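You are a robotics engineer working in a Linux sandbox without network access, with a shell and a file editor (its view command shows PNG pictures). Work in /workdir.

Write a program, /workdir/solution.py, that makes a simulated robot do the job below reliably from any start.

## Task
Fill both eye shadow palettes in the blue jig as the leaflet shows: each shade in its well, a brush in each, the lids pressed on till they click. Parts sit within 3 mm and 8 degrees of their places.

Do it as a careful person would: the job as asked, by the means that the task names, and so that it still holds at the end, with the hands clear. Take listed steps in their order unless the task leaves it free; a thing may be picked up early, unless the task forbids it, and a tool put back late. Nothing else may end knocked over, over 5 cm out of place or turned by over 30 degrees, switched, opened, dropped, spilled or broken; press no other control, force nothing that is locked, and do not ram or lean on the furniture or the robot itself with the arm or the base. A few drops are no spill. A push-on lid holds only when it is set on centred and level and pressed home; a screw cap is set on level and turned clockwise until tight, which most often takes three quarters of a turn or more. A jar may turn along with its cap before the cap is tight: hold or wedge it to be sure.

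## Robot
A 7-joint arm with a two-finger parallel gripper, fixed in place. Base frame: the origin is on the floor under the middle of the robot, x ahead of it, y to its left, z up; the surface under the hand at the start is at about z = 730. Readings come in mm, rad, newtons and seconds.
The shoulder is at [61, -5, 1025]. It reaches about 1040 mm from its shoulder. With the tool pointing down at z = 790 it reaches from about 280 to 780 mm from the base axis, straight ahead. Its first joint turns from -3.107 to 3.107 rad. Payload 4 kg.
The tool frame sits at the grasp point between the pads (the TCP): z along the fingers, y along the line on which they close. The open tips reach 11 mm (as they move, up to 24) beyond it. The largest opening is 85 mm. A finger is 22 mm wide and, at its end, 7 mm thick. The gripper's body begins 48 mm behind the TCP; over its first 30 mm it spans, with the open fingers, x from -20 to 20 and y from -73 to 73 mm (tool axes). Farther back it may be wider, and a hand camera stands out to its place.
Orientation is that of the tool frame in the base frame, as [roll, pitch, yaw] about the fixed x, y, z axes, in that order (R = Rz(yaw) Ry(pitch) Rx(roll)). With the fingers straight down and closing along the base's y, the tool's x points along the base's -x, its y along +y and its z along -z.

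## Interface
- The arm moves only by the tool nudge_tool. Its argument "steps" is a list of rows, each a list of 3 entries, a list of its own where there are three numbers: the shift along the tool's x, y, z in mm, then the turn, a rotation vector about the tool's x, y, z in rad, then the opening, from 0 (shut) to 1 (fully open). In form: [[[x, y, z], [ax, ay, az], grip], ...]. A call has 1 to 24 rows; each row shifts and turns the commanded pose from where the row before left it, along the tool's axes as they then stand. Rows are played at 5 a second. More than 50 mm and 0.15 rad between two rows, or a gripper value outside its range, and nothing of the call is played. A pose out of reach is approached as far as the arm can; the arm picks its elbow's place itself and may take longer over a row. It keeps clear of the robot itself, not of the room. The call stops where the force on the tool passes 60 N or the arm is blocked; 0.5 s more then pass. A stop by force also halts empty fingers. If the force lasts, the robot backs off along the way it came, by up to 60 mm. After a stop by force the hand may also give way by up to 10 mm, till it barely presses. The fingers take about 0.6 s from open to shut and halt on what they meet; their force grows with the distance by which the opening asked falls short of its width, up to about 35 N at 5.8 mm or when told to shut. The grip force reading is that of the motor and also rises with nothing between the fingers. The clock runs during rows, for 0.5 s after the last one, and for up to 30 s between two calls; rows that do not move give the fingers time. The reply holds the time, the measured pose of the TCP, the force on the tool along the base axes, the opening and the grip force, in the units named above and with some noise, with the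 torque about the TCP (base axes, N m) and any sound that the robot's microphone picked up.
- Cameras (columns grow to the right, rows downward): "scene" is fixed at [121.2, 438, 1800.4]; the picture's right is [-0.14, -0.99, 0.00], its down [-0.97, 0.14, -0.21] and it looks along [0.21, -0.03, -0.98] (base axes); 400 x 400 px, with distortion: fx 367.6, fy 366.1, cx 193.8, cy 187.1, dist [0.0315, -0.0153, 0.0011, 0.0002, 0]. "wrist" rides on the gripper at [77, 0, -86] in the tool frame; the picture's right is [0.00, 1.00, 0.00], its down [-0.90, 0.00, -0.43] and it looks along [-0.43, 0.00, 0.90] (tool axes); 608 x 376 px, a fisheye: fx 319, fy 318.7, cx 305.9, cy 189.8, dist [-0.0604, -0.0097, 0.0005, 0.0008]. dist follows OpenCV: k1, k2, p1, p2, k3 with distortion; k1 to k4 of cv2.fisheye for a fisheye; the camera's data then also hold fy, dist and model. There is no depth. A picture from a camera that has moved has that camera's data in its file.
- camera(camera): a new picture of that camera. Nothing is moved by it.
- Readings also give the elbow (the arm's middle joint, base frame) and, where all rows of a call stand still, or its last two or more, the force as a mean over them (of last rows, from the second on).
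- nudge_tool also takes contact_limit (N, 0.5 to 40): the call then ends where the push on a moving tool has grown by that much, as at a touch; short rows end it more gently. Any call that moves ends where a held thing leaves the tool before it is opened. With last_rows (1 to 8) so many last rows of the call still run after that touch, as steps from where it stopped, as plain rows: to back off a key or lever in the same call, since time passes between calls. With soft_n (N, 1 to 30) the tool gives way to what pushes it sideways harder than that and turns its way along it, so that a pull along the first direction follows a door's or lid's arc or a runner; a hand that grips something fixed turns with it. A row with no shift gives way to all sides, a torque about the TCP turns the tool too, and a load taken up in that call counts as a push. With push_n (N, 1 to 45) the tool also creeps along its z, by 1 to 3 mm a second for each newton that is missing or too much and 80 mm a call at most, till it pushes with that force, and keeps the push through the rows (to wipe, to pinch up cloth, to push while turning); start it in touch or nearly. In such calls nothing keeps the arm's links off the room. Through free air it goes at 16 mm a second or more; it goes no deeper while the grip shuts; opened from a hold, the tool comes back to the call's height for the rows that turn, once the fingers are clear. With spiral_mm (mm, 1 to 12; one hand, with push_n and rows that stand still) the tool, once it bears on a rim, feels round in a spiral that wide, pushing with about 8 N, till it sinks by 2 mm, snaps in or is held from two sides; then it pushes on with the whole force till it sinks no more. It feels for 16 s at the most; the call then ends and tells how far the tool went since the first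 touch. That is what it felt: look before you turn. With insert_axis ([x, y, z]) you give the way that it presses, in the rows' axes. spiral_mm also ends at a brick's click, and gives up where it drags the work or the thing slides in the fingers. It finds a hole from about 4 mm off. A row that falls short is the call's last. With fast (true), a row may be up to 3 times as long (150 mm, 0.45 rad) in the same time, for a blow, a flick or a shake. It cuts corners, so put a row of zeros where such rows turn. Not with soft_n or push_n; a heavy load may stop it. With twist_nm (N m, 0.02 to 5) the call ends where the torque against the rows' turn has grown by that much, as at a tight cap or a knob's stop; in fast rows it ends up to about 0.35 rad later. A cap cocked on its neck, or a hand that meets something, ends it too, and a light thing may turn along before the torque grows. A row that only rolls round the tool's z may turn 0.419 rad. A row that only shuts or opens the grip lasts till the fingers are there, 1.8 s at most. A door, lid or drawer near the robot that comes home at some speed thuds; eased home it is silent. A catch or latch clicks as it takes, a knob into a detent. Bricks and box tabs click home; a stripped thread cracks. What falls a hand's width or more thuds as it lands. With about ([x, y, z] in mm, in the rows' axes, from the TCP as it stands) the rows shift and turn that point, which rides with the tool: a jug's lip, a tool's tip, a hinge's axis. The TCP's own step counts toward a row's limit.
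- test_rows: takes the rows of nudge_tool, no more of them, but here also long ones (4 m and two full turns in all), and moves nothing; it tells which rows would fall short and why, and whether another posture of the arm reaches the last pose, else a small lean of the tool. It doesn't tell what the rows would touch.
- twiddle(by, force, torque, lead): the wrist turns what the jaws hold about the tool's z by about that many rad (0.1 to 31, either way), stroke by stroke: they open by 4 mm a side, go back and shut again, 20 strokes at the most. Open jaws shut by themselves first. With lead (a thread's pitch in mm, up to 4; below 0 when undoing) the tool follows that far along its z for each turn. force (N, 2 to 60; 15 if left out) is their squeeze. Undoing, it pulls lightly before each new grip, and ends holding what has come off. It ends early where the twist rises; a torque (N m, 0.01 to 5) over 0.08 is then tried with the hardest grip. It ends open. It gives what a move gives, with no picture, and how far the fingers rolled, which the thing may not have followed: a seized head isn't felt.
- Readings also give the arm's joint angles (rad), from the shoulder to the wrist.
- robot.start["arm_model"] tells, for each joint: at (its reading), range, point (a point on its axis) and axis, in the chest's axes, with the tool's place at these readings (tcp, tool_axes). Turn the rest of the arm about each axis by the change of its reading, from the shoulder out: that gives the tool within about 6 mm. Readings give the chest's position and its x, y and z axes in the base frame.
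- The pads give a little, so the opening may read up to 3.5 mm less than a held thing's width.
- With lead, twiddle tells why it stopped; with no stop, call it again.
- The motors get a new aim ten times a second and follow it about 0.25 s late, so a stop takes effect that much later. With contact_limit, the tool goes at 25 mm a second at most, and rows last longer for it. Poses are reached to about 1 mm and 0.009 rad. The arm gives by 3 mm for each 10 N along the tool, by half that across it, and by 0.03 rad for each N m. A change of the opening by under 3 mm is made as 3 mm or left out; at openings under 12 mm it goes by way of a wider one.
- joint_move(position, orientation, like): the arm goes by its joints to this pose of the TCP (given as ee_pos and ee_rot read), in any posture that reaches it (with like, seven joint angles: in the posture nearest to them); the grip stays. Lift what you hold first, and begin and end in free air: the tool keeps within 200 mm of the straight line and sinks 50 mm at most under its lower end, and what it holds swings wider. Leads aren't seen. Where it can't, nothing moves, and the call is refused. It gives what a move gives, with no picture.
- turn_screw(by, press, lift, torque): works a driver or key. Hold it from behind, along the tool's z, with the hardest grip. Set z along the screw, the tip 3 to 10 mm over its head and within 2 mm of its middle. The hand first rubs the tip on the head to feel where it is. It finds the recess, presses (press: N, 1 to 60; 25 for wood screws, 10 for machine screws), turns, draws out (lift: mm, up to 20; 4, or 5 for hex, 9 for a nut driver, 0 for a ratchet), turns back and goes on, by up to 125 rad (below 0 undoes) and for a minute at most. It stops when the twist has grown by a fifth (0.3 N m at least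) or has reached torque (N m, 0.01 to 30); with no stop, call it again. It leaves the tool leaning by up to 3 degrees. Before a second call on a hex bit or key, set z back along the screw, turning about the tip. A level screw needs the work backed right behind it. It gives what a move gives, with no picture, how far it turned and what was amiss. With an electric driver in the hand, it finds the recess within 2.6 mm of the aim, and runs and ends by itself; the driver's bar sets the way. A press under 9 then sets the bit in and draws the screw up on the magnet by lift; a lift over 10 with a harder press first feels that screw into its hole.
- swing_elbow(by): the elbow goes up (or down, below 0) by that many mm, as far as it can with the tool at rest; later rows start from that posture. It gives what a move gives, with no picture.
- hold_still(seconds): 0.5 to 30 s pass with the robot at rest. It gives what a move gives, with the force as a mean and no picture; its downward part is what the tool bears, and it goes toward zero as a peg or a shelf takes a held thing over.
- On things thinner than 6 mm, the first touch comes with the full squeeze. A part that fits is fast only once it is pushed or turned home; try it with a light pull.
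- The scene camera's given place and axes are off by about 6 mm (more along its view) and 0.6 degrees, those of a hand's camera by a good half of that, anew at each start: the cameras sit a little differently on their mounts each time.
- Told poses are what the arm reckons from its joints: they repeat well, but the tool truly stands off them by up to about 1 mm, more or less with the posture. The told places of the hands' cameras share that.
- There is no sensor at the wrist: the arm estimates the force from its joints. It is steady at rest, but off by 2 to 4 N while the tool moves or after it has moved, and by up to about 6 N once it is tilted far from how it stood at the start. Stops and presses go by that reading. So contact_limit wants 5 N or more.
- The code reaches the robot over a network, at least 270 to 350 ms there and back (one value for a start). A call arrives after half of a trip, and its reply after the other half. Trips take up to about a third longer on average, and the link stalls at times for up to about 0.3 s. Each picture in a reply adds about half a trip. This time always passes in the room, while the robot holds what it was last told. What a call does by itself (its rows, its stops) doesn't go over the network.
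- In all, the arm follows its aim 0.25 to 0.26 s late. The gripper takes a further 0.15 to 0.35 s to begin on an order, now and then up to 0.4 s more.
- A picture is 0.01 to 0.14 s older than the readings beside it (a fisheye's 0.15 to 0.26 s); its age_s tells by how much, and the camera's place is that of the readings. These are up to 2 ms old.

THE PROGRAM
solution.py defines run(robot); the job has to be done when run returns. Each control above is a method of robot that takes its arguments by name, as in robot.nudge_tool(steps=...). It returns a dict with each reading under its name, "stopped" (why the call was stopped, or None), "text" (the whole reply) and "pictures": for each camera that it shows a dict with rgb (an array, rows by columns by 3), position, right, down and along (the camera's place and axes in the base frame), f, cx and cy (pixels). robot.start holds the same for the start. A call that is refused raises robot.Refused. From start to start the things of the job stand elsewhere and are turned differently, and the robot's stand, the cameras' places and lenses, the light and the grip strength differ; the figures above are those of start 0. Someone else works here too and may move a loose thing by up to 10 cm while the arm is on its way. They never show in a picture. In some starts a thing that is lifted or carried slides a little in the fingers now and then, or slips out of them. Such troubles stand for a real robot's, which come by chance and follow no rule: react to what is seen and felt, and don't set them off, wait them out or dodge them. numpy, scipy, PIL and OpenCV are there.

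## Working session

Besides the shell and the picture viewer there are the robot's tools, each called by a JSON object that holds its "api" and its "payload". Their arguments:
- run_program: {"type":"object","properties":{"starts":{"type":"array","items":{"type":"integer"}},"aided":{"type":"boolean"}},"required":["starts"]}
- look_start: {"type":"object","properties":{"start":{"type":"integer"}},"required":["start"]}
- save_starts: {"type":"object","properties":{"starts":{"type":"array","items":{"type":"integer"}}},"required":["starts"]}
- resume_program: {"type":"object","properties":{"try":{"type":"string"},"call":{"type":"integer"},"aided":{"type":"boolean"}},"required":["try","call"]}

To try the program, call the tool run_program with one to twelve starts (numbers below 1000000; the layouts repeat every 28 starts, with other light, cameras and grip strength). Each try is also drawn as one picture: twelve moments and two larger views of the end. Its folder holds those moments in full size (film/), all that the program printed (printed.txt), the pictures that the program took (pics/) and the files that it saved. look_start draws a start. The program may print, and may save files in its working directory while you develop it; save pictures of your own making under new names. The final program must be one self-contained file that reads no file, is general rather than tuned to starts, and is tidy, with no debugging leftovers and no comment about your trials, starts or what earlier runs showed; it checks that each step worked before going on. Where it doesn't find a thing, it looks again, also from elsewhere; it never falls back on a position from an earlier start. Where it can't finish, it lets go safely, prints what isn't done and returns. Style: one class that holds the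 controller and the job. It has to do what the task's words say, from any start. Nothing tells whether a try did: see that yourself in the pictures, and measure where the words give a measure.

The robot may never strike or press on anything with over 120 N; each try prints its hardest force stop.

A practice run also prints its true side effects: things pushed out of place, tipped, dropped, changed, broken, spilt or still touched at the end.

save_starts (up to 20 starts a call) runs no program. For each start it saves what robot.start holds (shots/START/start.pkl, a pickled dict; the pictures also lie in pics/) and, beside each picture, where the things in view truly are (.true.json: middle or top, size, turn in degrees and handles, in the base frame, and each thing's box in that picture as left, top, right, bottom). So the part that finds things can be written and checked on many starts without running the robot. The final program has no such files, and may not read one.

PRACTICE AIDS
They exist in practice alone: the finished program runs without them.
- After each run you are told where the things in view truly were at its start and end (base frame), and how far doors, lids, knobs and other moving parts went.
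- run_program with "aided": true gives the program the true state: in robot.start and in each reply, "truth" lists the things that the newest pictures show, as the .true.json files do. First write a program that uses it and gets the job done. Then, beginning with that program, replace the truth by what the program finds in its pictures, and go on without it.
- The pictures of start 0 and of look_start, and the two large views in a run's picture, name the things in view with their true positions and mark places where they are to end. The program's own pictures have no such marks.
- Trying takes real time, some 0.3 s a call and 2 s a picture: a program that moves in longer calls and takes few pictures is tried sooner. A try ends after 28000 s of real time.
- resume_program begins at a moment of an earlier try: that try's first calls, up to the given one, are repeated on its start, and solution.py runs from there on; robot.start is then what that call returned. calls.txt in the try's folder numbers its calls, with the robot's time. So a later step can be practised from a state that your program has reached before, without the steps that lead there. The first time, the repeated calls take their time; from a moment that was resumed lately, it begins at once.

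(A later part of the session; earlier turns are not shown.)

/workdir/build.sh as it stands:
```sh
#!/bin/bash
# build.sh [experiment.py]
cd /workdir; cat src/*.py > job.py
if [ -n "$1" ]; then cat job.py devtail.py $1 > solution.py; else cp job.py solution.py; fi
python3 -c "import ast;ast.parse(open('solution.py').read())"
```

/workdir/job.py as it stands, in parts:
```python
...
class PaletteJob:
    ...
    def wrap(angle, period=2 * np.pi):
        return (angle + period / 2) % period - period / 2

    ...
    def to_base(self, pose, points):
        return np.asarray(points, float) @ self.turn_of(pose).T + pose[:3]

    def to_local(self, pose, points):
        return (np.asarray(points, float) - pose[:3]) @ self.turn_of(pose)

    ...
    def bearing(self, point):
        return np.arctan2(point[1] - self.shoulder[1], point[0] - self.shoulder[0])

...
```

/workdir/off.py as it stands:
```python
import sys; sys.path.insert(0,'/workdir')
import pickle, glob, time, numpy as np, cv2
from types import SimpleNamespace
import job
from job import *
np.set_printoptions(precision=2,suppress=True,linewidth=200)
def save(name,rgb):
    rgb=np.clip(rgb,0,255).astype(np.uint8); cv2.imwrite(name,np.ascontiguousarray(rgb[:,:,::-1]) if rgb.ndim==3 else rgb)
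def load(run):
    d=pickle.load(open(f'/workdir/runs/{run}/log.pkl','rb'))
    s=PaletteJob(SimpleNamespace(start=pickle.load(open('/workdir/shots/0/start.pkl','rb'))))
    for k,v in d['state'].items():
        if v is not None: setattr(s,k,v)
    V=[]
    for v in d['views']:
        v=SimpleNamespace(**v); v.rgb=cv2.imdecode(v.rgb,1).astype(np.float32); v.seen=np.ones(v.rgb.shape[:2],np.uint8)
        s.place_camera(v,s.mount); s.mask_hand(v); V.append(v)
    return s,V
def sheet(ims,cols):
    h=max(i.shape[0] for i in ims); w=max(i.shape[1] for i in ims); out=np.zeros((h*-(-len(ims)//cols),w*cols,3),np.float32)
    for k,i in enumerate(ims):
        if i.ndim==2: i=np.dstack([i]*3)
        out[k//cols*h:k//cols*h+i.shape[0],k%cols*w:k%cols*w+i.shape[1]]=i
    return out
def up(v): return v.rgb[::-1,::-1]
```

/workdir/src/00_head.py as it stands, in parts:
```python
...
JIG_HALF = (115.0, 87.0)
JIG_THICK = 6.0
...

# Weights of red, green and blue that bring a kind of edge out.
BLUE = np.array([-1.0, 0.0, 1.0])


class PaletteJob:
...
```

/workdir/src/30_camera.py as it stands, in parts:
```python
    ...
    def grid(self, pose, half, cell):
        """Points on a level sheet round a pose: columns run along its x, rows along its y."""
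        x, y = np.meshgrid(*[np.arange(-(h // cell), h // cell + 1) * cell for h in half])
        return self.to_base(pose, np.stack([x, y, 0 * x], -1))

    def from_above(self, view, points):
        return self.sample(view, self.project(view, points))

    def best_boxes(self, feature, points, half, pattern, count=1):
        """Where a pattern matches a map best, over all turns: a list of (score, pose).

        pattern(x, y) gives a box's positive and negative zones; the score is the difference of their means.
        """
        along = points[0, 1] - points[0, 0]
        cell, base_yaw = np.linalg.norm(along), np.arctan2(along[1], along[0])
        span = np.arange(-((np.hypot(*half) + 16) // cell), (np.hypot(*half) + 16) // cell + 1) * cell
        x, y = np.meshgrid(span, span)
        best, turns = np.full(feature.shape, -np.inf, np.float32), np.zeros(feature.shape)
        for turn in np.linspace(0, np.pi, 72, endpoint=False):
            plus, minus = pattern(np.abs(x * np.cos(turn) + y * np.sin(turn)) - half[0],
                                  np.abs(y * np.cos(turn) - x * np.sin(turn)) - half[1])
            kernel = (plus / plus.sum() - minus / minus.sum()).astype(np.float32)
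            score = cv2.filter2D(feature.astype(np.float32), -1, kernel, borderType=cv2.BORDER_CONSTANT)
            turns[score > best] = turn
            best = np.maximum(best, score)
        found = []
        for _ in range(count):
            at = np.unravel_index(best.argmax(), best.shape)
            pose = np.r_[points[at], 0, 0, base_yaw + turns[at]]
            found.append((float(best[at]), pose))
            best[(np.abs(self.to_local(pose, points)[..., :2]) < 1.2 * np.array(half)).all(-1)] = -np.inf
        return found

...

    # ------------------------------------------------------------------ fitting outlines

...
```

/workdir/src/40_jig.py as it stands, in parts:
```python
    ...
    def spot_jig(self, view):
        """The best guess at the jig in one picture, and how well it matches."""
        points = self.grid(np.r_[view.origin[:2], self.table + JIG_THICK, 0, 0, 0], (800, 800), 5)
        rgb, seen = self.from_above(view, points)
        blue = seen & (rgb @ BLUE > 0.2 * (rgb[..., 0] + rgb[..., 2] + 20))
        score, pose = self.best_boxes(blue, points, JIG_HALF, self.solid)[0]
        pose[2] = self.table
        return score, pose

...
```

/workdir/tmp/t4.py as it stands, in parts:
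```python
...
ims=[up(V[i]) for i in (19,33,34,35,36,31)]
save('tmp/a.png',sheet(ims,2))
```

{"api": "run_program", "payload": {"starts": [13,16,1,2,4,5,6,7], "aided": true}}

```text
start 13: the program ran to its end; ended at 48 s after 28 calls; force stops 0; side effects: none; picture: runs/007_start13/film.png
truly, at the start (base frame, mm): white palette case middle [100.0, 414.0, 735.0], turned -56.0 degrees; cream eye shadow middle [701.0, 91.0, 734.0], turned 36.0 degrees; gold eye shadow middle [307.0, 158.0, 734.0], turned -8.0 degrees; orange eye shadow middle [569.0, 139.0, 734.0], turned -142.0 degrees; pink eye shadow middle [551.0, -79.0, 734.0], turned 25.0 degrees; red eye shadow middle [532.0, 244.0, 734.0], turned -112.0 degrees; brown eye shadow middle [484.0, 6.0, 734.0], turned 141.0 degrees; double-ended brush middle [247.0, 248.0, 743.0], turned -31.0 degrees; black palette case middle [158.0, 488.0, 735.0], turned -43.0 degrees; grey eye shadow middle [568.0, 354.0, 734.0], turned 134.0 degrees; green eye shadow middle [574.0, 203.0, 734.0], turned 174.0 degrees; teal eye shadow middle [824.0, 231.0, 734.0], turned 40.0 degrees; blue eye shadow middle [613.0, 85.0, 734.0], turned -65.0 degrees; purple eye shadow middle [401.0, 152.0, 734.0], turned -179.0 degrees; black eye shadow middle [393.0, 69.0, 734.0], turned -43.0 degrees; double-ended brush middle [268.0, 283.0, 743.0], turned -31.0 degrees
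truly, at the end (base frame, mm): white palette case middle [100.0, 414.0, 735.0], turned -56.0 degrees; cream eye shadow middle [701.0, 91.0, 734.0], turned 36.0 degrees; gold eye shadow middle [307.0, 158.0, 734.0], turned -8.0 degrees; orange eye shadow middle [569.0, 139.0, 734.0], turned -142.0 degrees; pink eye shadow middle [551.0, -79.0, 734.0], turned 25.0 degrees; red eye shadow middle [532.0, 244.0, 734.0], turned -112.0 degrees; brown eye shadow middle [484.0, 6.0, 734.0], turned 141.0 degrees; double-ended brush middle [247.0, 248.0, 743.0], turned -31.0 degrees; black palette case middle [158.0, 488.0, 735.0], turned -43.0 degrees; grey eye shadow middle [568.0, 354.0, 734.0], turned 134.0 degrees; green eye shadow middle [574.0, 203.0, 734.0], turned 174.0 degrees; teal eye shadow middle [824.0, 231.0, 734.0], turned 40.0 degrees; blue eye shadow middle [613.0, 85.0, 734.0], turned -65.0 degrees; purple eye shadow middle [401.0, 152.0, 734.0], turned -179.0 degrees; black eye shadow middle [393.0, 69.0, 734.0], turned -43.0 degrees; double-ended brush middle [268.0, 283.0, 743.0], turned -31.0 degrees

start 16: the program ran to its end; ended at 48 s after 28 calls; force stops 0; side effects: none; picture: runs/007_start16/film.png
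truly, at the start (base frame, mm): white palette case middle [368.0, 533.0, 735.0], turned -99.0 degrees; cream eye shadow middle [426.0, 42.0, 734.0], turned 21.0 degrees; gold eye shadow middle [345.0, 162.0, 734.0], turned -132.0 degrees; orange eye shadow middle [667.0, -18.0, 734.0], turned -5.0 degrees; pink eye shadow middle [529.0, -9.0, 734.0], turned -59.0 degrees; red eye shadow middle [676.0, 200.0, 734.0], turned -46.0 degrees; brown eye shadow middle [475.0, -116.0, 734.0], turned 149.0 degrees; double-ended brush middle [338.0, 323.0, 743.0], turned -86.0 degrees; black palette case middle [470.0, 513.0, 735.0], turned -91.0 degrees; grey eye shadow middle [348.0, 29.0, 734.0], turned -99.0 degrees; green eye shadow middle [657.0, 130.0, 734.0], turned 17.0 degrees; teal eye shadow middle [411.0, -86.0, 734.0], turned -146.0 degrees; blue eye shadow middle [762.0, -33.0, 734.0], turned -179.0 degrees; purple eye shadow middle [674.0, 274.0, 734.0], turned -158.0 degrees; black eye shadow middle [527.0, 46.0, 734.0], turned 59.0 degrees; double-ended brush middle [378.0, 325.0, 743.0], turned -86.0 degrees
truly, at the end (base frame, mm): white palette case middle [368.0, 533.0, 735.0], turned -99.0 degrees; cream eye shadow middle [426.0, 42.0, 734.0], turned 21.0 degrees; gold eye shadow middle [345.0, 162.0, 734.0], turned -132.0 degrees; orange eye shadow middle [667.0, -18.0, 734.0], turned -5.0 degrees; pink eye shadow middle [529.0, -9.0, 734.0], turned -59.0 degrees; red eye shadow middle [676.0, 200.0, 734.0], turned -46.0 degrees; brown eye shadow middle [475.0, -116.0, 734.0], turned 149.0 degrees; double-ended brush middle [338.0, 323.0, 743.0], turned -86.0 degrees; black palette case middle [470.0, 513.0, 735.0], turned -91.0 degrees; grey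 eye shadow middle [348.0, 29.0, 734.0], turned -99.0 degrees; green eye shadow middle [657.0, 130.0, 734.0], turned 17.0 degrees; teal eye shadow middle [411.0, -86.0, 734.0], turned -146.0 degrees; blue eye shadow middle [762.0, -33.0, 734.0], turned -179.0 degrees; purple eye shadow middle [674.0, 274.0, 734.0], turned -158.0 degrees; black eye shadow middle [527.0, 46.0, 734.0], turned 59.0 degrees; double-ended brush middle [378.0, 325.0, 743.0], turned -86.0 degrees

start 1: the program ran to its end; ended at 47 s after 28 calls; force stops 0; side effects: none; picture: runs/007_start1/film.png
truly, at the start (base frame, mm): white palette case middle [147.0, 417.0, 735.0], turned -36.0 degrees; cream eye shadow middle [472.0, 126.0, 734.0], turned 177.0 degrees; gold eye shadow middle [569.0, 39.0, 734.0], turned -91.0 degrees; orange eye shadow middle [626.0, 1.0, 734.0], turned 170.0 degrees; pink eye shadow middle [598.0, 430.0, 734.0], turned -130.0 degrees; red eye shadow middle [523.0, 196.0, 734.0], turned 11.0 degrees; brown eye shadow middle [554.0, 282.0, 734.0], turned -33.0 degrees; double-ended brush middle [272.0, 281.0, 743.0], turned -53.0 degrees; black palette case middle [192.0, 517.0, 735.0], turned -54.0 degrees; grey eye shadow middle [641.0, 346.0, 734.0], turned -60.0 degrees; green eye shadow middle [687.0, 185.0, 734.0], turned 143.0 degrees; teal eye shadow middle [699.0, 393.0, 734.0], turned -80.0 degrees; blue eye shadow middle [589.0, 96.0, 734.0], turned 159.0 degrees; purple eye shadow middle [409.0, 229.0, 734.0], turned 35.0 degrees; black eye shadow middle [397.0, 170.0, 734.0], turned 144.0 degrees; double-ended brush middle [304.0, 305.0, 743.0], turned -53.0 degrees
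truly, at the end (base frame, mm): white palette case middle [147.0, 417.0, 735.0], turned -36.0 degrees; cream eye shadow middle [472.0, 126.0, 734.0], turned 177.0 degrees; gold eye shadow middle [569.0, 39.0, 734.0], turned -91.0 degrees; orange eye shadow middle [626.0, 1.0, 734.0], turned 170.0 degrees; pink eye shadow middle [598.0, 430.0, 734.0], turned -130.0 degrees; red eye shadow middle [523.0, 196.0, 734.0], turned 11.0 degrees; brown eye shadow middle [554.0, 282.0, 734.0], turned -33.0 degrees; double-ended brush middle [272.0, 281.0, 743.0], turned -53.0 degrees; black palette case middle [192.0, 517.0, 735.0], turned -54.0 degrees; grey eye shadow middle [641.0, 346.0, 734.0], turned -60.0 degrees; green eye shadow middle [687.0, 185.0, 734.0], turned 143.0 degrees; teal eye shadow middle [699.0, 393.0, 734.0], turned -80.0 degrees; blue eye shadow middle [589.0, 96.0, 734.0], turned 159.0 degrees; purple eye shadow middle [409.0, 229.0, 734.0], turned 35.0 degrees; black eye shadow middle [397.0, 170.0, 734.0], turned 144.0 degrees; double-ended brush middle [304.0, 305.0, 743.0], turned -53.0 degrees

start 2: the program ran to its end; ended at 45 s after 28 calls; force stops 0; side effects: none; picture: runs/007_start2/film.png
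truly, at the start (base frame, mm): white palette case middle [37.0, 546.0, 735.0], turned -38.0 degrees; cream eye shadow middle [256.0, 319.0, 734.0], turned -79.0 degrees; gold eye shadow middle [434.0, 407.0, 734.0], turned 13.0 degrees; orange eye shadow middle [373.0, 325.0, 734.0], turned -132.0 degrees; pink eye shadow middle [165.0, 359.0, 734.0], turned -48.0 degrees; red eye shadow middle [452.0, 600.0, 734.0], turned 142.0 degrees; brown eye shadow middle [588.0, 326.0, 734.0], turned -21.0 degrees; double-ended brush middle [185.0, 401.0, 743.0], turned -45.0 degrees; black palette case middle [55.0, 670.0, 735.0], turned -49.0 degrees; grey eye shadow middle [367.0, 244.0, 734.0], turned -86.0 degrees; green eye shadow middle [414.0, 292.0, 734.0], turned 42.0 degrees; teal eye shadow middle [576.0, 429.0, 734.0], turned -37.0 degrees; blue eye shadow middle [592.0, 192.0, 734.0], turned -148.0 degrees; purple eye shadow middle [450.0, 154.0, 734.0], turned 16.0 degrees; black eye shadow middle [520.0, 395.0, 734.0], turned -98.0 degrees; double-ended brush middle [213.0, 429.0, 743.0], turned -45.0 degrees
truly, at the end (base frame, mm): white palette case middle [37.0, 546.0, 735.0], turned -38.0 degrees; cream eye shadow middle [256.0, 319.0, 734.0], turned -79.0 degrees; gold eye shadow middle [434.0, 407.0, 734.0], turned 13.0 degrees; orange eye shadow middle [373.0, 325.0, 734.0], turned -132.0 degrees; pink eye shadow middle [165.0, 359.0, 734.0], turned -48.0 degrees; red eye shadow middle [452.0, 600.0, 734.0], turned 142.0 degrees; brown eye shadow middle [588.0, 326.0, 734.0], turned -21.0 degrees; double-ended brush middle [185.0, 401.0, 743.0], turned -45.0 degrees; black palette case middle [55.0, 670.0, 735.0], turned -49.0 degrees; grey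 eye shadow middle [367.0, 244.0, 734.0], turned -86.0 degrees; green eye shadow middle [414.0, 292.0, 734.0], turned 42.0 degrees; teal eye shadow middle [576.0, 429.0, 734.0], turned -37.0 degrees; blue eye shadow middle [592.0, 192.0, 734.0], turned -148.0 degrees; purple eye shadow middle [450.0, 154.0, 734.0], turned 16.0 degrees; black eye shadow middle [520.0, 395.0, 734.0], turned -98.0 degrees; double-ended brush middle [213.0, 429.0, 743.0], turned -45.0 degrees

start 4: the program ran to its end; ended at 45 s after 28 calls; force stops 0; side effects: none; picture: runs/007_start4/film.png
truly, at the start (base frame, mm): white palette case middle [74.0, 499.0, 735.0], turned 122.0 degrees; cream eye shadow middle [703.0, 43.0, 734.0], turned 108.0 degrees; gold eye shadow middle [413.0, 144.0, 734.0], turned -26.0 degrees; orange eye shadow middle [407.0, 232.0, 734.0], turned -10.0 degrees; pink eye shadow middle [503.0, 237.0, 734.0], turned -63.0 degrees; red eye shadow middle [554.0, 190.0, 734.0], turned 89.0 degrees; brown eye shadow middle [586.0, 234.0, 734.0], turned 94.0 degrees; double-ended brush middle [282.0, 259.0, 743.0], turned -40.0 degrees; black palette case middle [189.0, 521.0, 735.0], turned -46.0 degrees; grey eye shadow middle [525.0, 84.0, 734.0], turned 5.0 degrees; green eye shadow middle [692.0, 351.0, 734.0], turned -126.0 degrees; teal eye shadow middle [624.0, 374.0, 734.0], turned -135.0 degrees; blue eye shadow middle [762.0, 349.0, 734.0], turned 160.0 degrees; purple eye shadow middle [492.0, 164.0, 734.0], turned -76.0 degrees; black eye shadow middle [620.0, 147.0, 734.0], turned -3.0 degrees; double-ended brush middle [308.0, 289.0, 743.0], turned -40.0 degrees
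truly, at the end (base frame, mm): white palette case middle [74.0, 499.0, 735.0], turned 122.0 degrees; cream eye shadow middle [703.0, 43.0, 734.0], turned 108.0 degrees; gold eye shadow middle [413.0, 144.0, 734.0], turned -26.0 degrees; orange eye shadow middle [407.0, 232.0, 734.0], turned -10.0 degrees; pink eye shadow middle [503.0, 237.0, 734.0], turned -63.0 degrees; red eye shadow middle [554.0, 190.0, 734.0], turned 89.0 degrees; brown eye shadow middle [586.0, 234.0, 734.0], turned 94.0 degrees; double-ended brush middle [282.0, 259.0, 743.0], turned -40.0 degrees; black palette case middle [189.0, 521.0, 735.0], turned -46.0 degrees; grey eye shadow middle [525.0, 84.0, 734.0], turned 5.0 degrees; green eye shadow middle [692.0, 351.0, 734.0], turned -126.0 degrees; teal eye shadow middle [624.0, 374.0, 734.0], turned -135.0 degrees; blue eye shadow middle [762.0, 349.0, 734.0], turned 160.0 degrees; purple eye shadow middle [492.0, 164.0, 734.0], turned -76.0 degrees; black eye shadow middle [620.0, 147.0, 734.0], turned -3.0 degrees; double-ended brush middle [308.0, 289.0, 743.0], turned -40.0 degrees

start 5: the program ran to its end; ended at 44 s after 28 calls; force stops 0; side effects: none; picture: runs/007_start5/film.png
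truly, at the start (base frame, mm): white palette case middle [78.0, 578.0, 735.0], turned -35.0 degrees; cream eye shadow middle [539.0, 405.0, 734.0], turned -82.0 degrees; gold eye shadow middle [570.0, 329.0, 734.0], turned -89.0 degrees; orange eye shadow middle [613.0, 464.0, 734.0], turned 33.0 degrees; pink eye shadow middle [503.0, 244.0, 734.0], turned -122.0 degrees; red eye shadow middle [470.0, 612.0, 734.0], turned -116.0 degrees; brown eye shadow middle [626.0, 245.0, 734.0], turned -130.0 degrees; double-ended brush middle [211.0, 401.0, 743.0], turned -40.0 degrees; black palette case middle [137.0, 644.0, 735.0], turned -45.0 degrees; grey eye shadow middle [470.0, 383.0, 734.0], turned 173.0 degrees; green eye shadow middle [590.0, 113.0, 734.0], turned 86.0 degrees; teal eye shadow middle [346.0, 345.0, 734.0], turned 45.0 degrees; blue eye shadow middle [536.0, 152.0, 734.0], turned 62.0 degrees; purple eye shadow middle [424.0, 335.0, 734.0], turned -4.0 degrees; black eye shadow middle [707.0, 275.0, 734.0], turned 48.0 degrees; double-ended brush middle [237.0, 431.0, 743.0], turned -40.0 degrees
truly, at the end (base frame, mm): white palette case middle [78.0, 578.0, 735.0], turned -35.0 degrees; cream eye shadow middle [539.0, 405.0, 734.0], turned -82.0 degrees; gold eye shadow middle [570.0, 329.0, 734.0], turned -89.0 degrees; orange eye shadow middle [613.0, 464.0, 734.0], turned 33.0 degrees; pink eye shadow middle [503.0, 244.0, 734.0], turned -122.0 degrees; red eye shadow middle [470.0, 612.0, 734.0], turned -116.0 degrees; brown eye shadow middle [626.0, 245.0, 734.0], turned -130.0 degrees; double-ended brush middle [211.0, 401.0, 743.0], turned -40.0 degrees; black palette case middle [137.0, 644.0, 735.0], turned -45.0 degrees;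 grey eye shadow middle [470.0, 383.0, 734.0], turned 173.0 degrees; green eye shadow middle [590.0, 113.0, 734.0], turned 86.0 degrees; teal eye shadow middle [346.0, 345.0, 734.0], turned 45.0 degrees; blue eye shadow middle [536.0, 152.0, 734.0], turned 62.0 degrees; purple eye shadow middle [424.0, 335.0, 734.0], turned -4.0 degrees; black eye shadow middle [707.0, 275.0, 734.0], turned 48.0 degrees; double-ended brush middle [237.0, 431.0, 743.0], turned -40.0 degrees

start 6: the program ran to its end; ended at 44 s after 28 calls; force stops 0; side effects: none; picture: runs/007_start6/film.png
truly, at the start (base frame, mm): white palette case middle [46.0, 593.0, 735.0], turned -45.0 degrees; cream eye shadow middle [401.0, 268.0, 734.0], turned 24.0 degrees; gold eye shadow middle [531.0, 231.0, 734.0], turned -137.0 degrees; orange eye shadow middle [589.0, 161.0, 734.0], turned 129.0 degrees; pink eye shadow middle [183.0, 506.0, 734.0], turned 123.0 degrees; red eye shadow middle [436.0, 227.0, 734.0], turned 18.0 degrees; brown eye shadow middle [633.0, 243.0, 734.0], turned -139.0 degrees; double-ended brush middle [243.0, 359.0, 743.0], turned -40.0 degrees; black palette case middle [103.0, 638.0, 735.0], turned -45.0 degrees; grey eye shadow middle [479.0, 309.0, 734.0], turned 101.0 degrees; green eye shadow middle [709.0, 402.0, 734.0], turned 26.0 degrees; teal eye shadow middle [535.0, 424.0, 734.0], turned 170.0 degrees; blue eye shadow middle [620.0, 354.0, 734.0], turned 90.0 degrees; purple eye shadow middle [511.0, 176.0, 734.0], turned 98.0 degrees; black eye shadow middle [444.0, 624.0, 734.0], turned -57.0 degrees; double-ended brush middle [268.0, 390.0, 743.0], turned -40.0 degrees
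truly, at the end (base frame, mm): white palette case middle [46.0, 593.0, 735.0], turned -45.0 degrees; cream eye shadow middle [401.0, 268.0, 734.0], turned 24.0 degrees; gold eye shadow middle [531.0, 231.0, 734.0], turned -137.0 degrees; orange eye shadow middle [589.0, 161.0, 734.0], turned 129.0 degrees; pink eye shadow middle [183.0, 506.0, 734.0], turned 123.0 degrees; red eye shadow middle [436.0, 227.0, 734.0], turned 18.0 degrees; brown eye shadow middle [633.0, 243.0, 734.0], turned -139.0 degrees; double-ended brush middle [243.0, 359.0, 743.0], turned -40.0 degrees; black palette case middle [103.0, 638.0, 735.0], turned -45.0 degrees; grey eye shadow middle [479.0, 309.0, 734.0], turned 101.0 degrees; green eye shadow middle [709.0, 402.0, 734.0], turned 26.0 degrees; teal eye shadow middle [535.0, 424.0, 734.0], turned 170.0 degrees; blue eye shadow middle [620.0, 354.0, 734.0], turned 90.0 degrees; purple eye shadow middle [511.0, 176.0, 734.0], turned 98.0 degrees; black eye shadow middle [444.0, 624.0, 734.0], turned -57.0 degrees; double-ended brush middle [268.0, 390.0, 743.0], turned -40.0 degrees

start 7: the program ran to its end; ended at 46 s after 28 calls; force stops 0; side effects: none; picture: runs/007_start7/film.png
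truly, at the start (base frame, mm): white palette case middle [-13.0, 554.0, 735.0], turned 132.0 degrees; cream eye shadow middle [683.0, 394.0, 734.0], turned 16.0 degrees; gold eye shadow middle [500.0, 109.0, 734.0], turned 125.0 degrees; orange eye shadow middle [390.0, 201.0, 734.0], turned -154.0 degrees; pink eye shadow middle [537.0, 381.0, 734.0], turned -131.0 degrees; red eye shadow middle [93.0, 436.0, 734.0], turned 11.0 degrees; brown eye shadow middle [556.0, 494.0, 734.0], turned 162.0 degrees; double-ended brush middle [246.0, 306.0, 743.0], turned -59.0 degrees; black palette case middle [95.0, 575.0, 735.0], turned -49.0 degrees; grey eye shadow middle [495.0, 521.0, 734.0], turned 48.0 degrees; green eye shadow middle [511.0, 259.0, 734.0], turned 38.0 degrees; teal eye shadow middle [473.0, 365.0, 734.0], turned -113.0 degrees; blue eye shadow middle [686.0, 147.0, 734.0], turned -165.0 degrees; purple eye shadow middle [404.0, 302.0, 734.0], turned 42.0 degrees; black eye shadow middle [560.0, 174.0, 734.0], turned -163.0 degrees; double-ended brush middle [281.0, 326.0, 743.0], turned -59.0 degrees
truly, at the end (base frame, mm): white palette case middle [-13.0, 554.0, 735.0], turned 132.0 degrees; cream eye shadow middle [683.0, 394.0, 734.0], turned 16.0 degrees; gold eye shadow middle [500.0, 109.0, 734.0], turned 125.0 degrees; orange eye shadow middle [390.0, 201.0, 734.0], turned -154.0 degrees; pink eye shadow middle [537.0, 381.0, 734.0], turned -131.0 degrees; red eye shadow middle [93.0, 436.0, 734.0], turned 11.0 degrees; brown eye shadow middle [556.0, 494.0, 734.0], turned 162.0 degrees; double-ended brush middle [246.0, 306.0, 743.0], turned -59.0 degrees; black palette case middle [95.0, 575.0, 735.0], turned -49.0 degrees; grey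 eye shadow middle [495.0, 521.0, 734.0], turned 48.0 degrees; green eye shadow middle [511.0, 259.0, 734.0], turned 38.0 degrees; teal eye shadow middle [473.0, 365.0, 734.0], turned -113.0 degrees; blue eye shadow middle [686.0, 147.0, 734.0], turned -165.0 degrees; purple eye shadow middle [404.0, 302.0, 734.0], turned 42.0 degrees; black eye shadow middle [560.0, 174.0, 734.0], turned -163.0 degrees; double-ended brush middle [281.0, 326.0, 743.0], turned -59.0 degrees
```

```bash
cd /workdir && python3 - <<'E'
p='src/00_head.py'; t=open(p).read()
t=t.replace('''
# Weights of red, green and blue that bring a kind of edge out.
BLUE = np.array([-1.0, 0.0, 1.0])
''','''NEST_Y = 44.4

# A case; the wells lie toward its +y and the brush slot toward its -y.
CASE_HALF = (95.8, 28.0)
LEDGE, DECK, DECK_INSET = 6.0, 10.0, 2.2
WELL_PITCH, WELL_Y, WELL_FLOOR = 29.6, 9.3, 6.0
SLOT_Y, SLOT_FLOOR = -15.0, 6.0

# The other parts.
PAN_RADIUS, PAN_HEIGHT, POWDER_RADIUS = 13.0, 8.0, 12.1
BRUSH_HALF, HANDLE_END, FERRULE_END, BRUSH_REST = (64.5, 3.8), 41.6, 51.5, 9.2
LID_HEIGHT, LID_WALL = 11.0, 1.4

# What the leaflet shows: each case's nest and its shades from left to right.
LEAFLET = {
    "black": (NEST_Y, ("grey", "green", "teal", "blue", "purple", "black")),
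    "white": (-NEST_Y, ("cream", "gold", "orange", "pink", "red", "brown")),
}

# Red, green and blue as multiples of the table's.
SHADES = {
    "grey": (0.79, 0.81, 0.84), "green": (0.51, 1.0, 0.5), "teal": (0.36, 1.1, 1.09),
    "blue": (0.39, 0.61, 1.2), "purple": (0.83, 0.5, 1.09), "black": (0.39, 0.38, 0.38),
    "cream": (1.6, 1.56, 1.36), "gold": (1.41, 1.14, 0.5), "orange": (1.53, 0.85, 0.35),
    "pink": (1.6, 1.0, 1.16), "red": (1.22, 0.38, 0.35), "brown": (0.7, 0.49, 0.36),
}
HANDLE_COLOUR = (1.3, 0.95, 0.82)

# Weights of red, green and blue that bring a kind of edge out.
BLUE = np.array([-1.0, 0.0, 1.0])
LIGHT = np.array([0.45, 0.9, 0.15])
GOLD = np.array([0.7, 0.3, -1.0])
SALMON = np.array([1.4, -0.8, -0.6])
''')
open(p,'w').write(t)

p='src/30_camera.py'; t=open(p).read()
a=t.index("    def best_boxes("); b=t.index("    # ------------------------------------------------------------------ fitting outlines")
t=t[:a]+'''    def best_places(self, inside, outside, points, half, rim=0.0, count=1):
        """Where a shape matches two maps best, over all turns: a list of (score, pose).

        The shape is a box, its rim alone, or a disc if its halves are equal. It is to cover the map inside and
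        to be surrounded by the map outside; a full match scores 1.
        """
        along = points[0, 1] - points[0, 0]
        cell, base_yaw = np.linalg.norm(along), np.arctan2(along[1], along[0])
        disc = half[0] == half[1]
        span = np.arange(-((np.hypot(*half) + 14) // cell), (np.hypot(*half) + 14) // cell + 1) * cell
        x, y = np.meshgrid(span, span)
        best, turns = np.full(inside.shape, -np.inf, np.float32), np.zeros(inside.shape)
        for turn in np.linspace(0, np.pi, 1 if disc else 72, endpoint=False):
            out = np.hypot(x, y) - half[0] if disc else np.maximum(
                np.abs(x * np.cos(turn) + y * np.sin(turn)) - half[0],
                np.abs(y * np.cos(turn) - x * np.sin(turn)) - half[1])
            zones = (np.abs(out) < rim, np.abs(np.abs(out) - rim - 7) < 3) if rim else (out < 0, np.abs(out - 7) < 4)
            score = -1 + sum(cv2.filter2D(chart.astype(np.float32), -1, zone / zone.sum(),
                                          borderType=cv2.BORDER_CONSTANT)
                             for chart, zone in zip((inside, outside), zones))
            turns[score > best] = turn
            best = np.maximum(best, score)
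        found = []
        for _ in range(count):
            at = np.unravel_index(best.argmax(), best.shape)
            pose = np.r_[points[at], 0, 0, base_yaw + turns[at]]
            found.append((float(best[at]), pose))
            best[(np.abs(self.to_local(pose, points)[..., :2]) < np.add(half, 8)).all(-1)] = -np.inf
        return found

    @staticmethod
    def split(tone):
        """A tone's brightness, and how far it is from grey."""
        light = tone.mean(-1)
        return light, np.linalg.norm(tone - light[..., None], axis=-1)

    def tones(self, view, points):
        """The log of a view's colours at a grid, as multiples of the bare table's nearby; and what is seen."""
        rgb, seen = self.from_above(view, points)
        tone = np.log(np.maximum(rgb, 0) + 4)
        light, hue = self.split(tone)
        pale = seen & (hue < 0.14) & (light > 4.0)
        if pale.sum() < 50:
            return tone, np.zeros_like(seen)
        tone -= np.median(tone[pale], 0)
        cell = np.linalg.norm(points[0, 1] - points[0, 0])
        for blur, tolerance in ((60, 0.3), (25, 0.15)):
            light, hue = self.split(tone)
            bare = (seen & (np.abs(light) < tolerance) & (hue < 0.06))[..., None].astype(np.float32)
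            sums = cv2.GaussianBlur(np.dstack([tone * bare, bare]), (0, 0), blur / cell)
            tone -= sums[..., :3] / (sums[..., 3:] + 0.03)
        return tone, seen

    def chart(self, views, centre, half, cell):
        """The views, merged into one map of tones from above; odd marks what none of them takes for table."""
        points = self.grid(np.r_[centre[:2], self.table + 8, 0, 0, self.jig[5]], half, cell)
        tones, seen = (np.array(part) for part in zip(*[self.tones(view, points) for view in views]))
        weights = seen * np.array([(1e5 / np.sum((points - view.origin) ** 2, -1)) ** 3 for view in views])
        tone = (tones * weights[..., None]).sum(0) / (weights.sum(0)[..., None] + 1e-9)
        marks = ndimage.gaussian_filter(np.minimum(np.abs(tones).max(-1), 0.25) * seen, (0, 4 / cell, 4 / cell))
        odd = ((marks > 0.07) & seen).sum(0) > 0.75 * seen.sum(0)
        return SimpleNamespace(points=points, tone=tone, seen=seen.any(0), odd=odd)

    def likeness(self, tone, colour, light_spread=0.2, hue_spread=0.13):
        light, hue = self.split(tone - np.log(colour))
        return np.exp(-0.5 * ((light / light_spread) ** 2 + (hue / hue_spread) ** 2))

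'''+t[b:]
open(p,'w').write(t)
p='src/40_jig.py'; t=open(p).read()
t=t.replace("self.best_boxes(blue, points, JIG_HALF, self.solid)[0]","self.best_places(blue, ~blue, points, JIG_HALF)[0]")
open(p,'w').write(t)
E
cat > src/50_parts.py <<'E'

    # ------------------------------------------------------------------ finding the parts

    def list_parts(self):
        """The parts in the order of the work. Each one's place is given in the frame of the jig or its case."""
        def part(name, kind, half, height, bite, place, case=None, colour=None):
            return SimpleNamespace(name=name, kind=kind, half=half, height=height, bite=bite, place=place,
                                   case=case, colour=colour, pose=None, done=False)

        cases, pans, brushes, lids = [], [], [], []
        for colour, (nest, shades) in LEAFLET.items():
            case = part(f"{colour} case", "case", CASE_HALF, DECK, 1.8, (0, nest, JIG_THICK), colour=colour)
            cases.append(case)
            pans += [part(f"{shade} pan", "pan", (PAN_RADIUS, PAN_RADIUS), PAN_HEIGHT, 3.8,
                          ((well - 2.5) * WELL_PITCH, WELL_Y, WELL_FLOOR), case, shade)
                     for well, shade in enumerate(shades)]
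            brushes.append(part(f"brush of the {colour} case", "brush", BRUSH_HALF, 2 * BRUSH_HALF[1], 1.8,
                                (0, SLOT_Y, SLOT_FLOOR), case))
            lids.append(part(f"lid of the {colour} case", "lid", CASE_HALF, LID_HEIGHT, 3.0, (0, 0, LEDGE), case))
        return cases + pans + brushes + lids

    def candidates(self, part, chart, count):
        """The places in a chart that look most like a part: a list of (score, pose)."""
        light, hue = self.split(chart.tone)
        bare = self.likeness(chart.tone, (1, 1, 1), 0.2, 0.1)
        half, rim = part.half, 0.0
        if part.kind == "pan":
            inside, half = self.likeness(chart.tone, SHADES[part.colour], 0.15), (10.0, 10.0)
            inside *= np.clip(np.abs(chart.tone).max(-1) / 0.15, 0, 1) ** 2
        elif part.kind == "case":
            inside = np.clip(light / 0.25 if part.colour == "white" else -light / 0.6, 0, 1) * (hue < 0.15)
        elif part.kind == "brush":
            inside, half = self.likeness(chart.tone, HANDLE_COLOUR, 0.3, 0.1), (HANDLE_END, 3.0)
        else:
            inside, rim = np.clip(chart.tone @ GOLD / 0.15, 0, 1), 3.0
        outside = (1 - inside) * (0.7 + 0.3 * bare)
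        unseen = ~chart.seen
        found = self.best_places(np.where(unseen, 0.4, inside), np.where(unseen, 0.6, outside),
                                 chart.points, half, rim, count)
        for _, pose in found:
            pose[2] = self.table + (BRUSH_REST if part.kind == "brush" else 0.0)
        return found
E
./build.sh; cat > tmp/t6.py <<'E'
import sys; sys.path.insert(0,'/workdir')
from off import *
ims=[]
for r in sys.argv[1:]:
    s,V=load(r); t0=time.time(); C=s.chart(V[1:12],s.jig,(660,400),2); t1=time.time()
    T={}
    for v in V:
        for t in v.truth: T.setdefault(t['name'].replace(' eye shadow',' pan').replace('palette ','').replace('double-ended ',''),[]).append(t['centre'][:2])
    P=s.list_parts(); out=[]; im=(np.exp(C.tone)*140).clip(0,255).astype(np.uint8).copy()
    for p in P:
        if p.name.endswith('of the white case'): continue
        n=2 if p.kind in('lid','brush') else 1
        c=s.candidates(p,C,n+1); key=p.kind if n==2 else p.name
        e=[min(np.hypot(*(np.array(T[key])-q[:2]).T)) if key in T else -1 for _,q in c[:n]]
        out.append(f"{p.name.split()[0][:3]} "+'/'.join('%d'%(100*x) for x,_ in c)+('' if max(e)<4 else ' E%.0f'%max(e)))
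        for _,q in c[:n]:
            box=s.to_local(s.jig,s.to_base(q,np.array([(a*p.half[0],b*p.half[1],0) for a,b in((1,1),(1,-1),(-1,-1),(-1,1))])))
            cv2.polylines(im,[(box[:,:2]/2+[330,200]).round().astype(np.int32)],True,(255,0,255))
            if p.kind=='lid': d=q[:2]-s.shoulder[:2]; out.append('[r %.0f a %.0f]'%(np.hypot(*d),np.degrees(s.wrap(q[5]-s.bearing(q),np.pi))))
    print(r[4:],'%.0f %.0fs'%(t1-t0,time.time()-t1),' '.join(out)); ims.append(im[::-1,100:])
save('tmp/a.png',sheet(ims,3))
E
python3 tmp/t6.py 006_start0 006_start3 006_start9 007_start{1,2,4,5,6,7,13,16}
```

```text
start0 2 7s bla 85/29 E4 whi 89/30 gre 61/48 gre 84/24 tea 87/24 blu 81/24 pur 90/24 bla 83/52 cre 91/44 gol 85/24 ora 80/24 pin 91/24 red 60/24 bro 79/24 bru 75/72/28 E4 lid 65/58/25 [r 866 a -21] [r 697 a 60]
start3 2 7s bla 79/29 E6 whi 70/22 gre 67/47 gre 84/22 tea 64/22 blu 83/22 pur 89/22 bla 83/53 cre 90/36 gol 78/22 ora 74/22 pin 84/22 red 68/22 bro 80/22 bru 75/74/24 lid 78/65/30 [r 767 a -29] [r 566 a 61]
start9 2 7s bla 87/28 E5 whi 95/31 gre 53/49 E5 gre 79/26 tea 54/26 blu 76/26 pur 85/26 bla 86/41 cre 87/38 gol 88/26 ora 74/26 pin 81/26 red 69/26 bro 77/26 bru 74/72/28 E4 lid 80/55/34 [r 862 a 63] [r 729 a 58]
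start1 1 6s bla 85/24 E6 whi 87/34 gre 65/45 gre 84/22 tea 71/22 blu 73/22 pur 85/22 bla 80/60 cre 89/40 gol 68/22 ora 45/22 pin 88/22 red 66/22 bro 78/22 bru 75/73/25 E4 lid 65/63/22 [r 714 a 61] [r 637 a 56]
start2 1 6s bla 84/36 E4 whi 92/29 gre 57/57 E99 gre 78/24 tea 76/24 blu 73/24 pur 81/24 bla 83/37 cre 84/37 gol 79/24 ora 73/24 pin 82/24 red 64/24 bro 82/24 bru 80/77/29 E4 lid 68/60/25 [r 774 a 46] [r 705 a 52]
start4 2 7s bla 88/26 E6 whi 84/24 gre 52/42 gre 82/23 tea 73/23 blu 64/23 pur 82/23 bla 84/59 cre 86/33 gol 75/23 ora 78/23 pin 78/23 red 62/23 bro 78/23 bru 77/74/29 lid 80/60/32 [r 713 a -84] [r 633 a 70]
start5 2 6s bla 86/30 E5 whi 92/28 gre 67/61 gre 69/26 tea 81/26 blu 71/26 pur 87/26 bla 83/53 cre 57/33 gol 82/26 ora 52/26 pin 84/26 red 71/26 bro 78/26 bru 72/68/27 lid 74/58/29 [r 779 a 72] [r 718 a 58]
start6 1 7s bla 78/31 E4 whi 90/28 gre 58/58 E4 gre 84/25 tea 80/25 blu 80/25 pur 85/25 bla 86/55 cre 89/39 gol 79/25 ora 67/25 pin 90/25 red 71/25 bro 82/25 bru 75/75/27 E4 lid 75/65/29 [r 784 a 70] [r 705 a 73]
start7 2 8s bla 86/25 E5 whi 75/22 gre 73/48 gre 84/24 tea 78/24 blu 75/24 pur 87/24 bla 86/63 cre 90/35 gol 78/24 ora 80/24 pin 83/24 red 67/24 bro 72/24 bru 76/76/30 E5 lid 84/70/34 [r 719 a 81] [r 693 a 21]
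start13 2 6s bla 80/28 E6 whi 83/21 gre 64/56 gre 82/22 tea 68/22 blu 72/22 pur 87/22 bla 86/43 cre 83/42 gol 48/22 ora 71/22 pin 76/22 red 79/22 bro 74/22 bru 72/68/25 lid 67/59/26 [r 768 a 25] [r 586 a 51]
start16 2 8s bla 85/42 E5 whi 90/27 E4 gre 56/55 E202 gre 89/23 tea 77/23 blu 76/23 pur 88/23 bla 81/56 cre 89/42 gol 61/23 ora 82/23 pin 89/23 red 74/23 bro 82/27 bru 71/63/27 lid 76/57/31 [r 857 a -42] [r 701 a 47]
```

View /workdir/tmp/a.png

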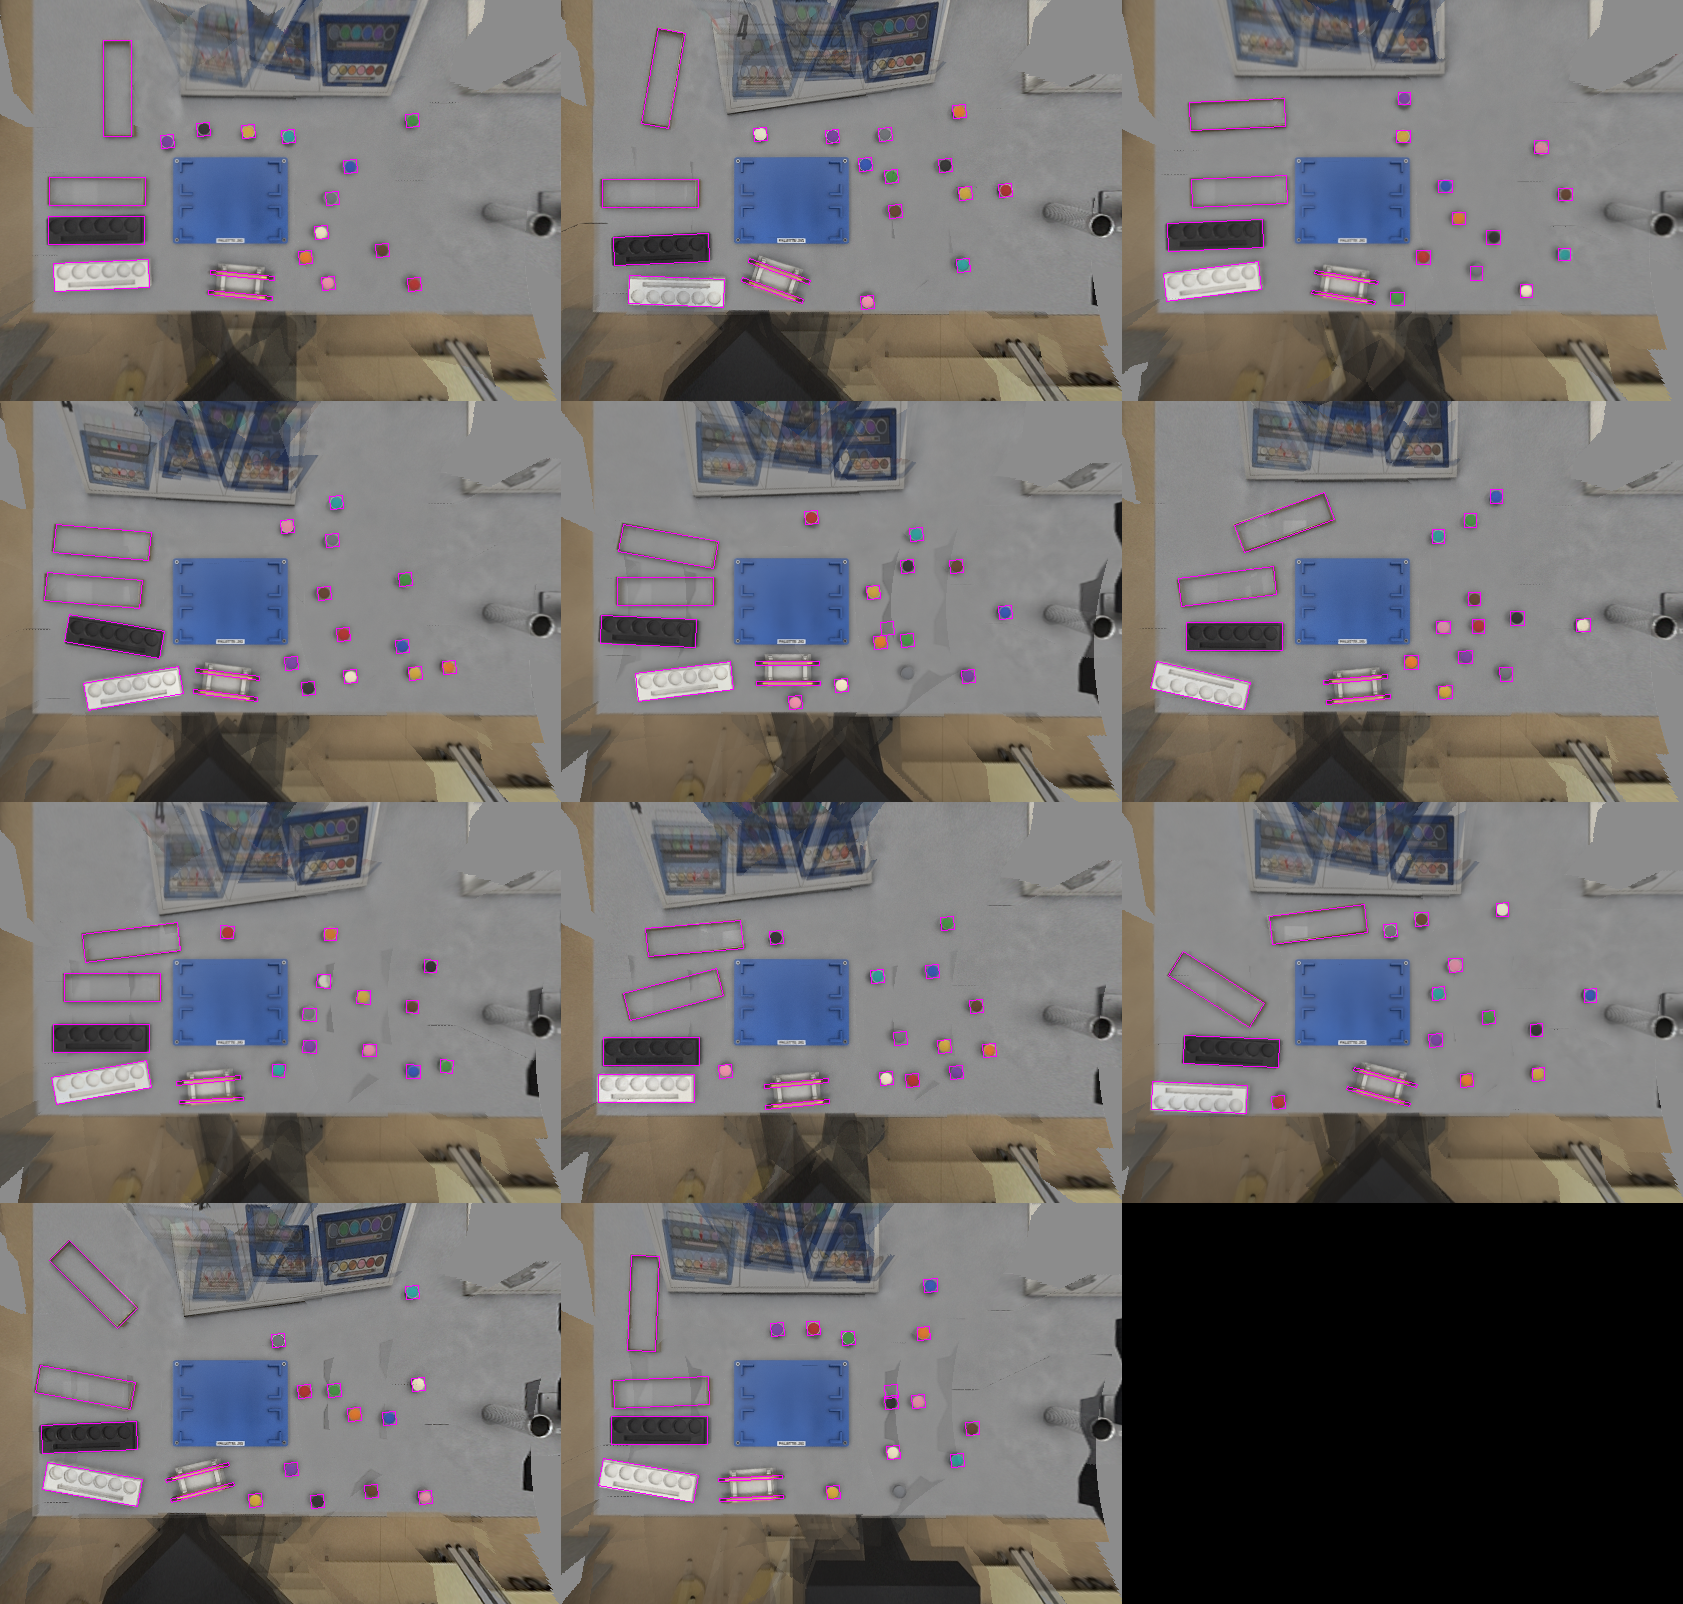

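```bash
cd /workdir && cat > tmp/t7.py <<'E'
import sys; sys.path.insert(0,'/workdir')
from off import *
ims=[]
for r,i in (('007_start2',2),('007_start16',2),('006_start0',13),('006_start3',13)):
    s,V=load(r); v=V[i]; print(s.mount,v.opening); im=(255*(v.rgb/255)**0.6).astype(np.uint8).copy()
    c,_=cv2.findContours(v.seen,cv2.RETR_LIST,cv2.CHAIN_APPROX_NONE); cv2.drawContours(im,c,-1,(255,0,255)); ims.append(im)
save('tmp/a.png',sheet(ims,2))
E
python3 tmp/t7.py
```

```text
[-4.32 -3.23 -1.18  0.   -0.    0.  ] 85.2
[-1.28  0.11 -3.8  -0.    0.   -0.  ] 85.1
[-4.42 -1.11  8.51  0.   -0.   -0.  ] 39.6
[ 0.77  1.2  -1.92 -0.   -0.   -0.  ] 41.0
```

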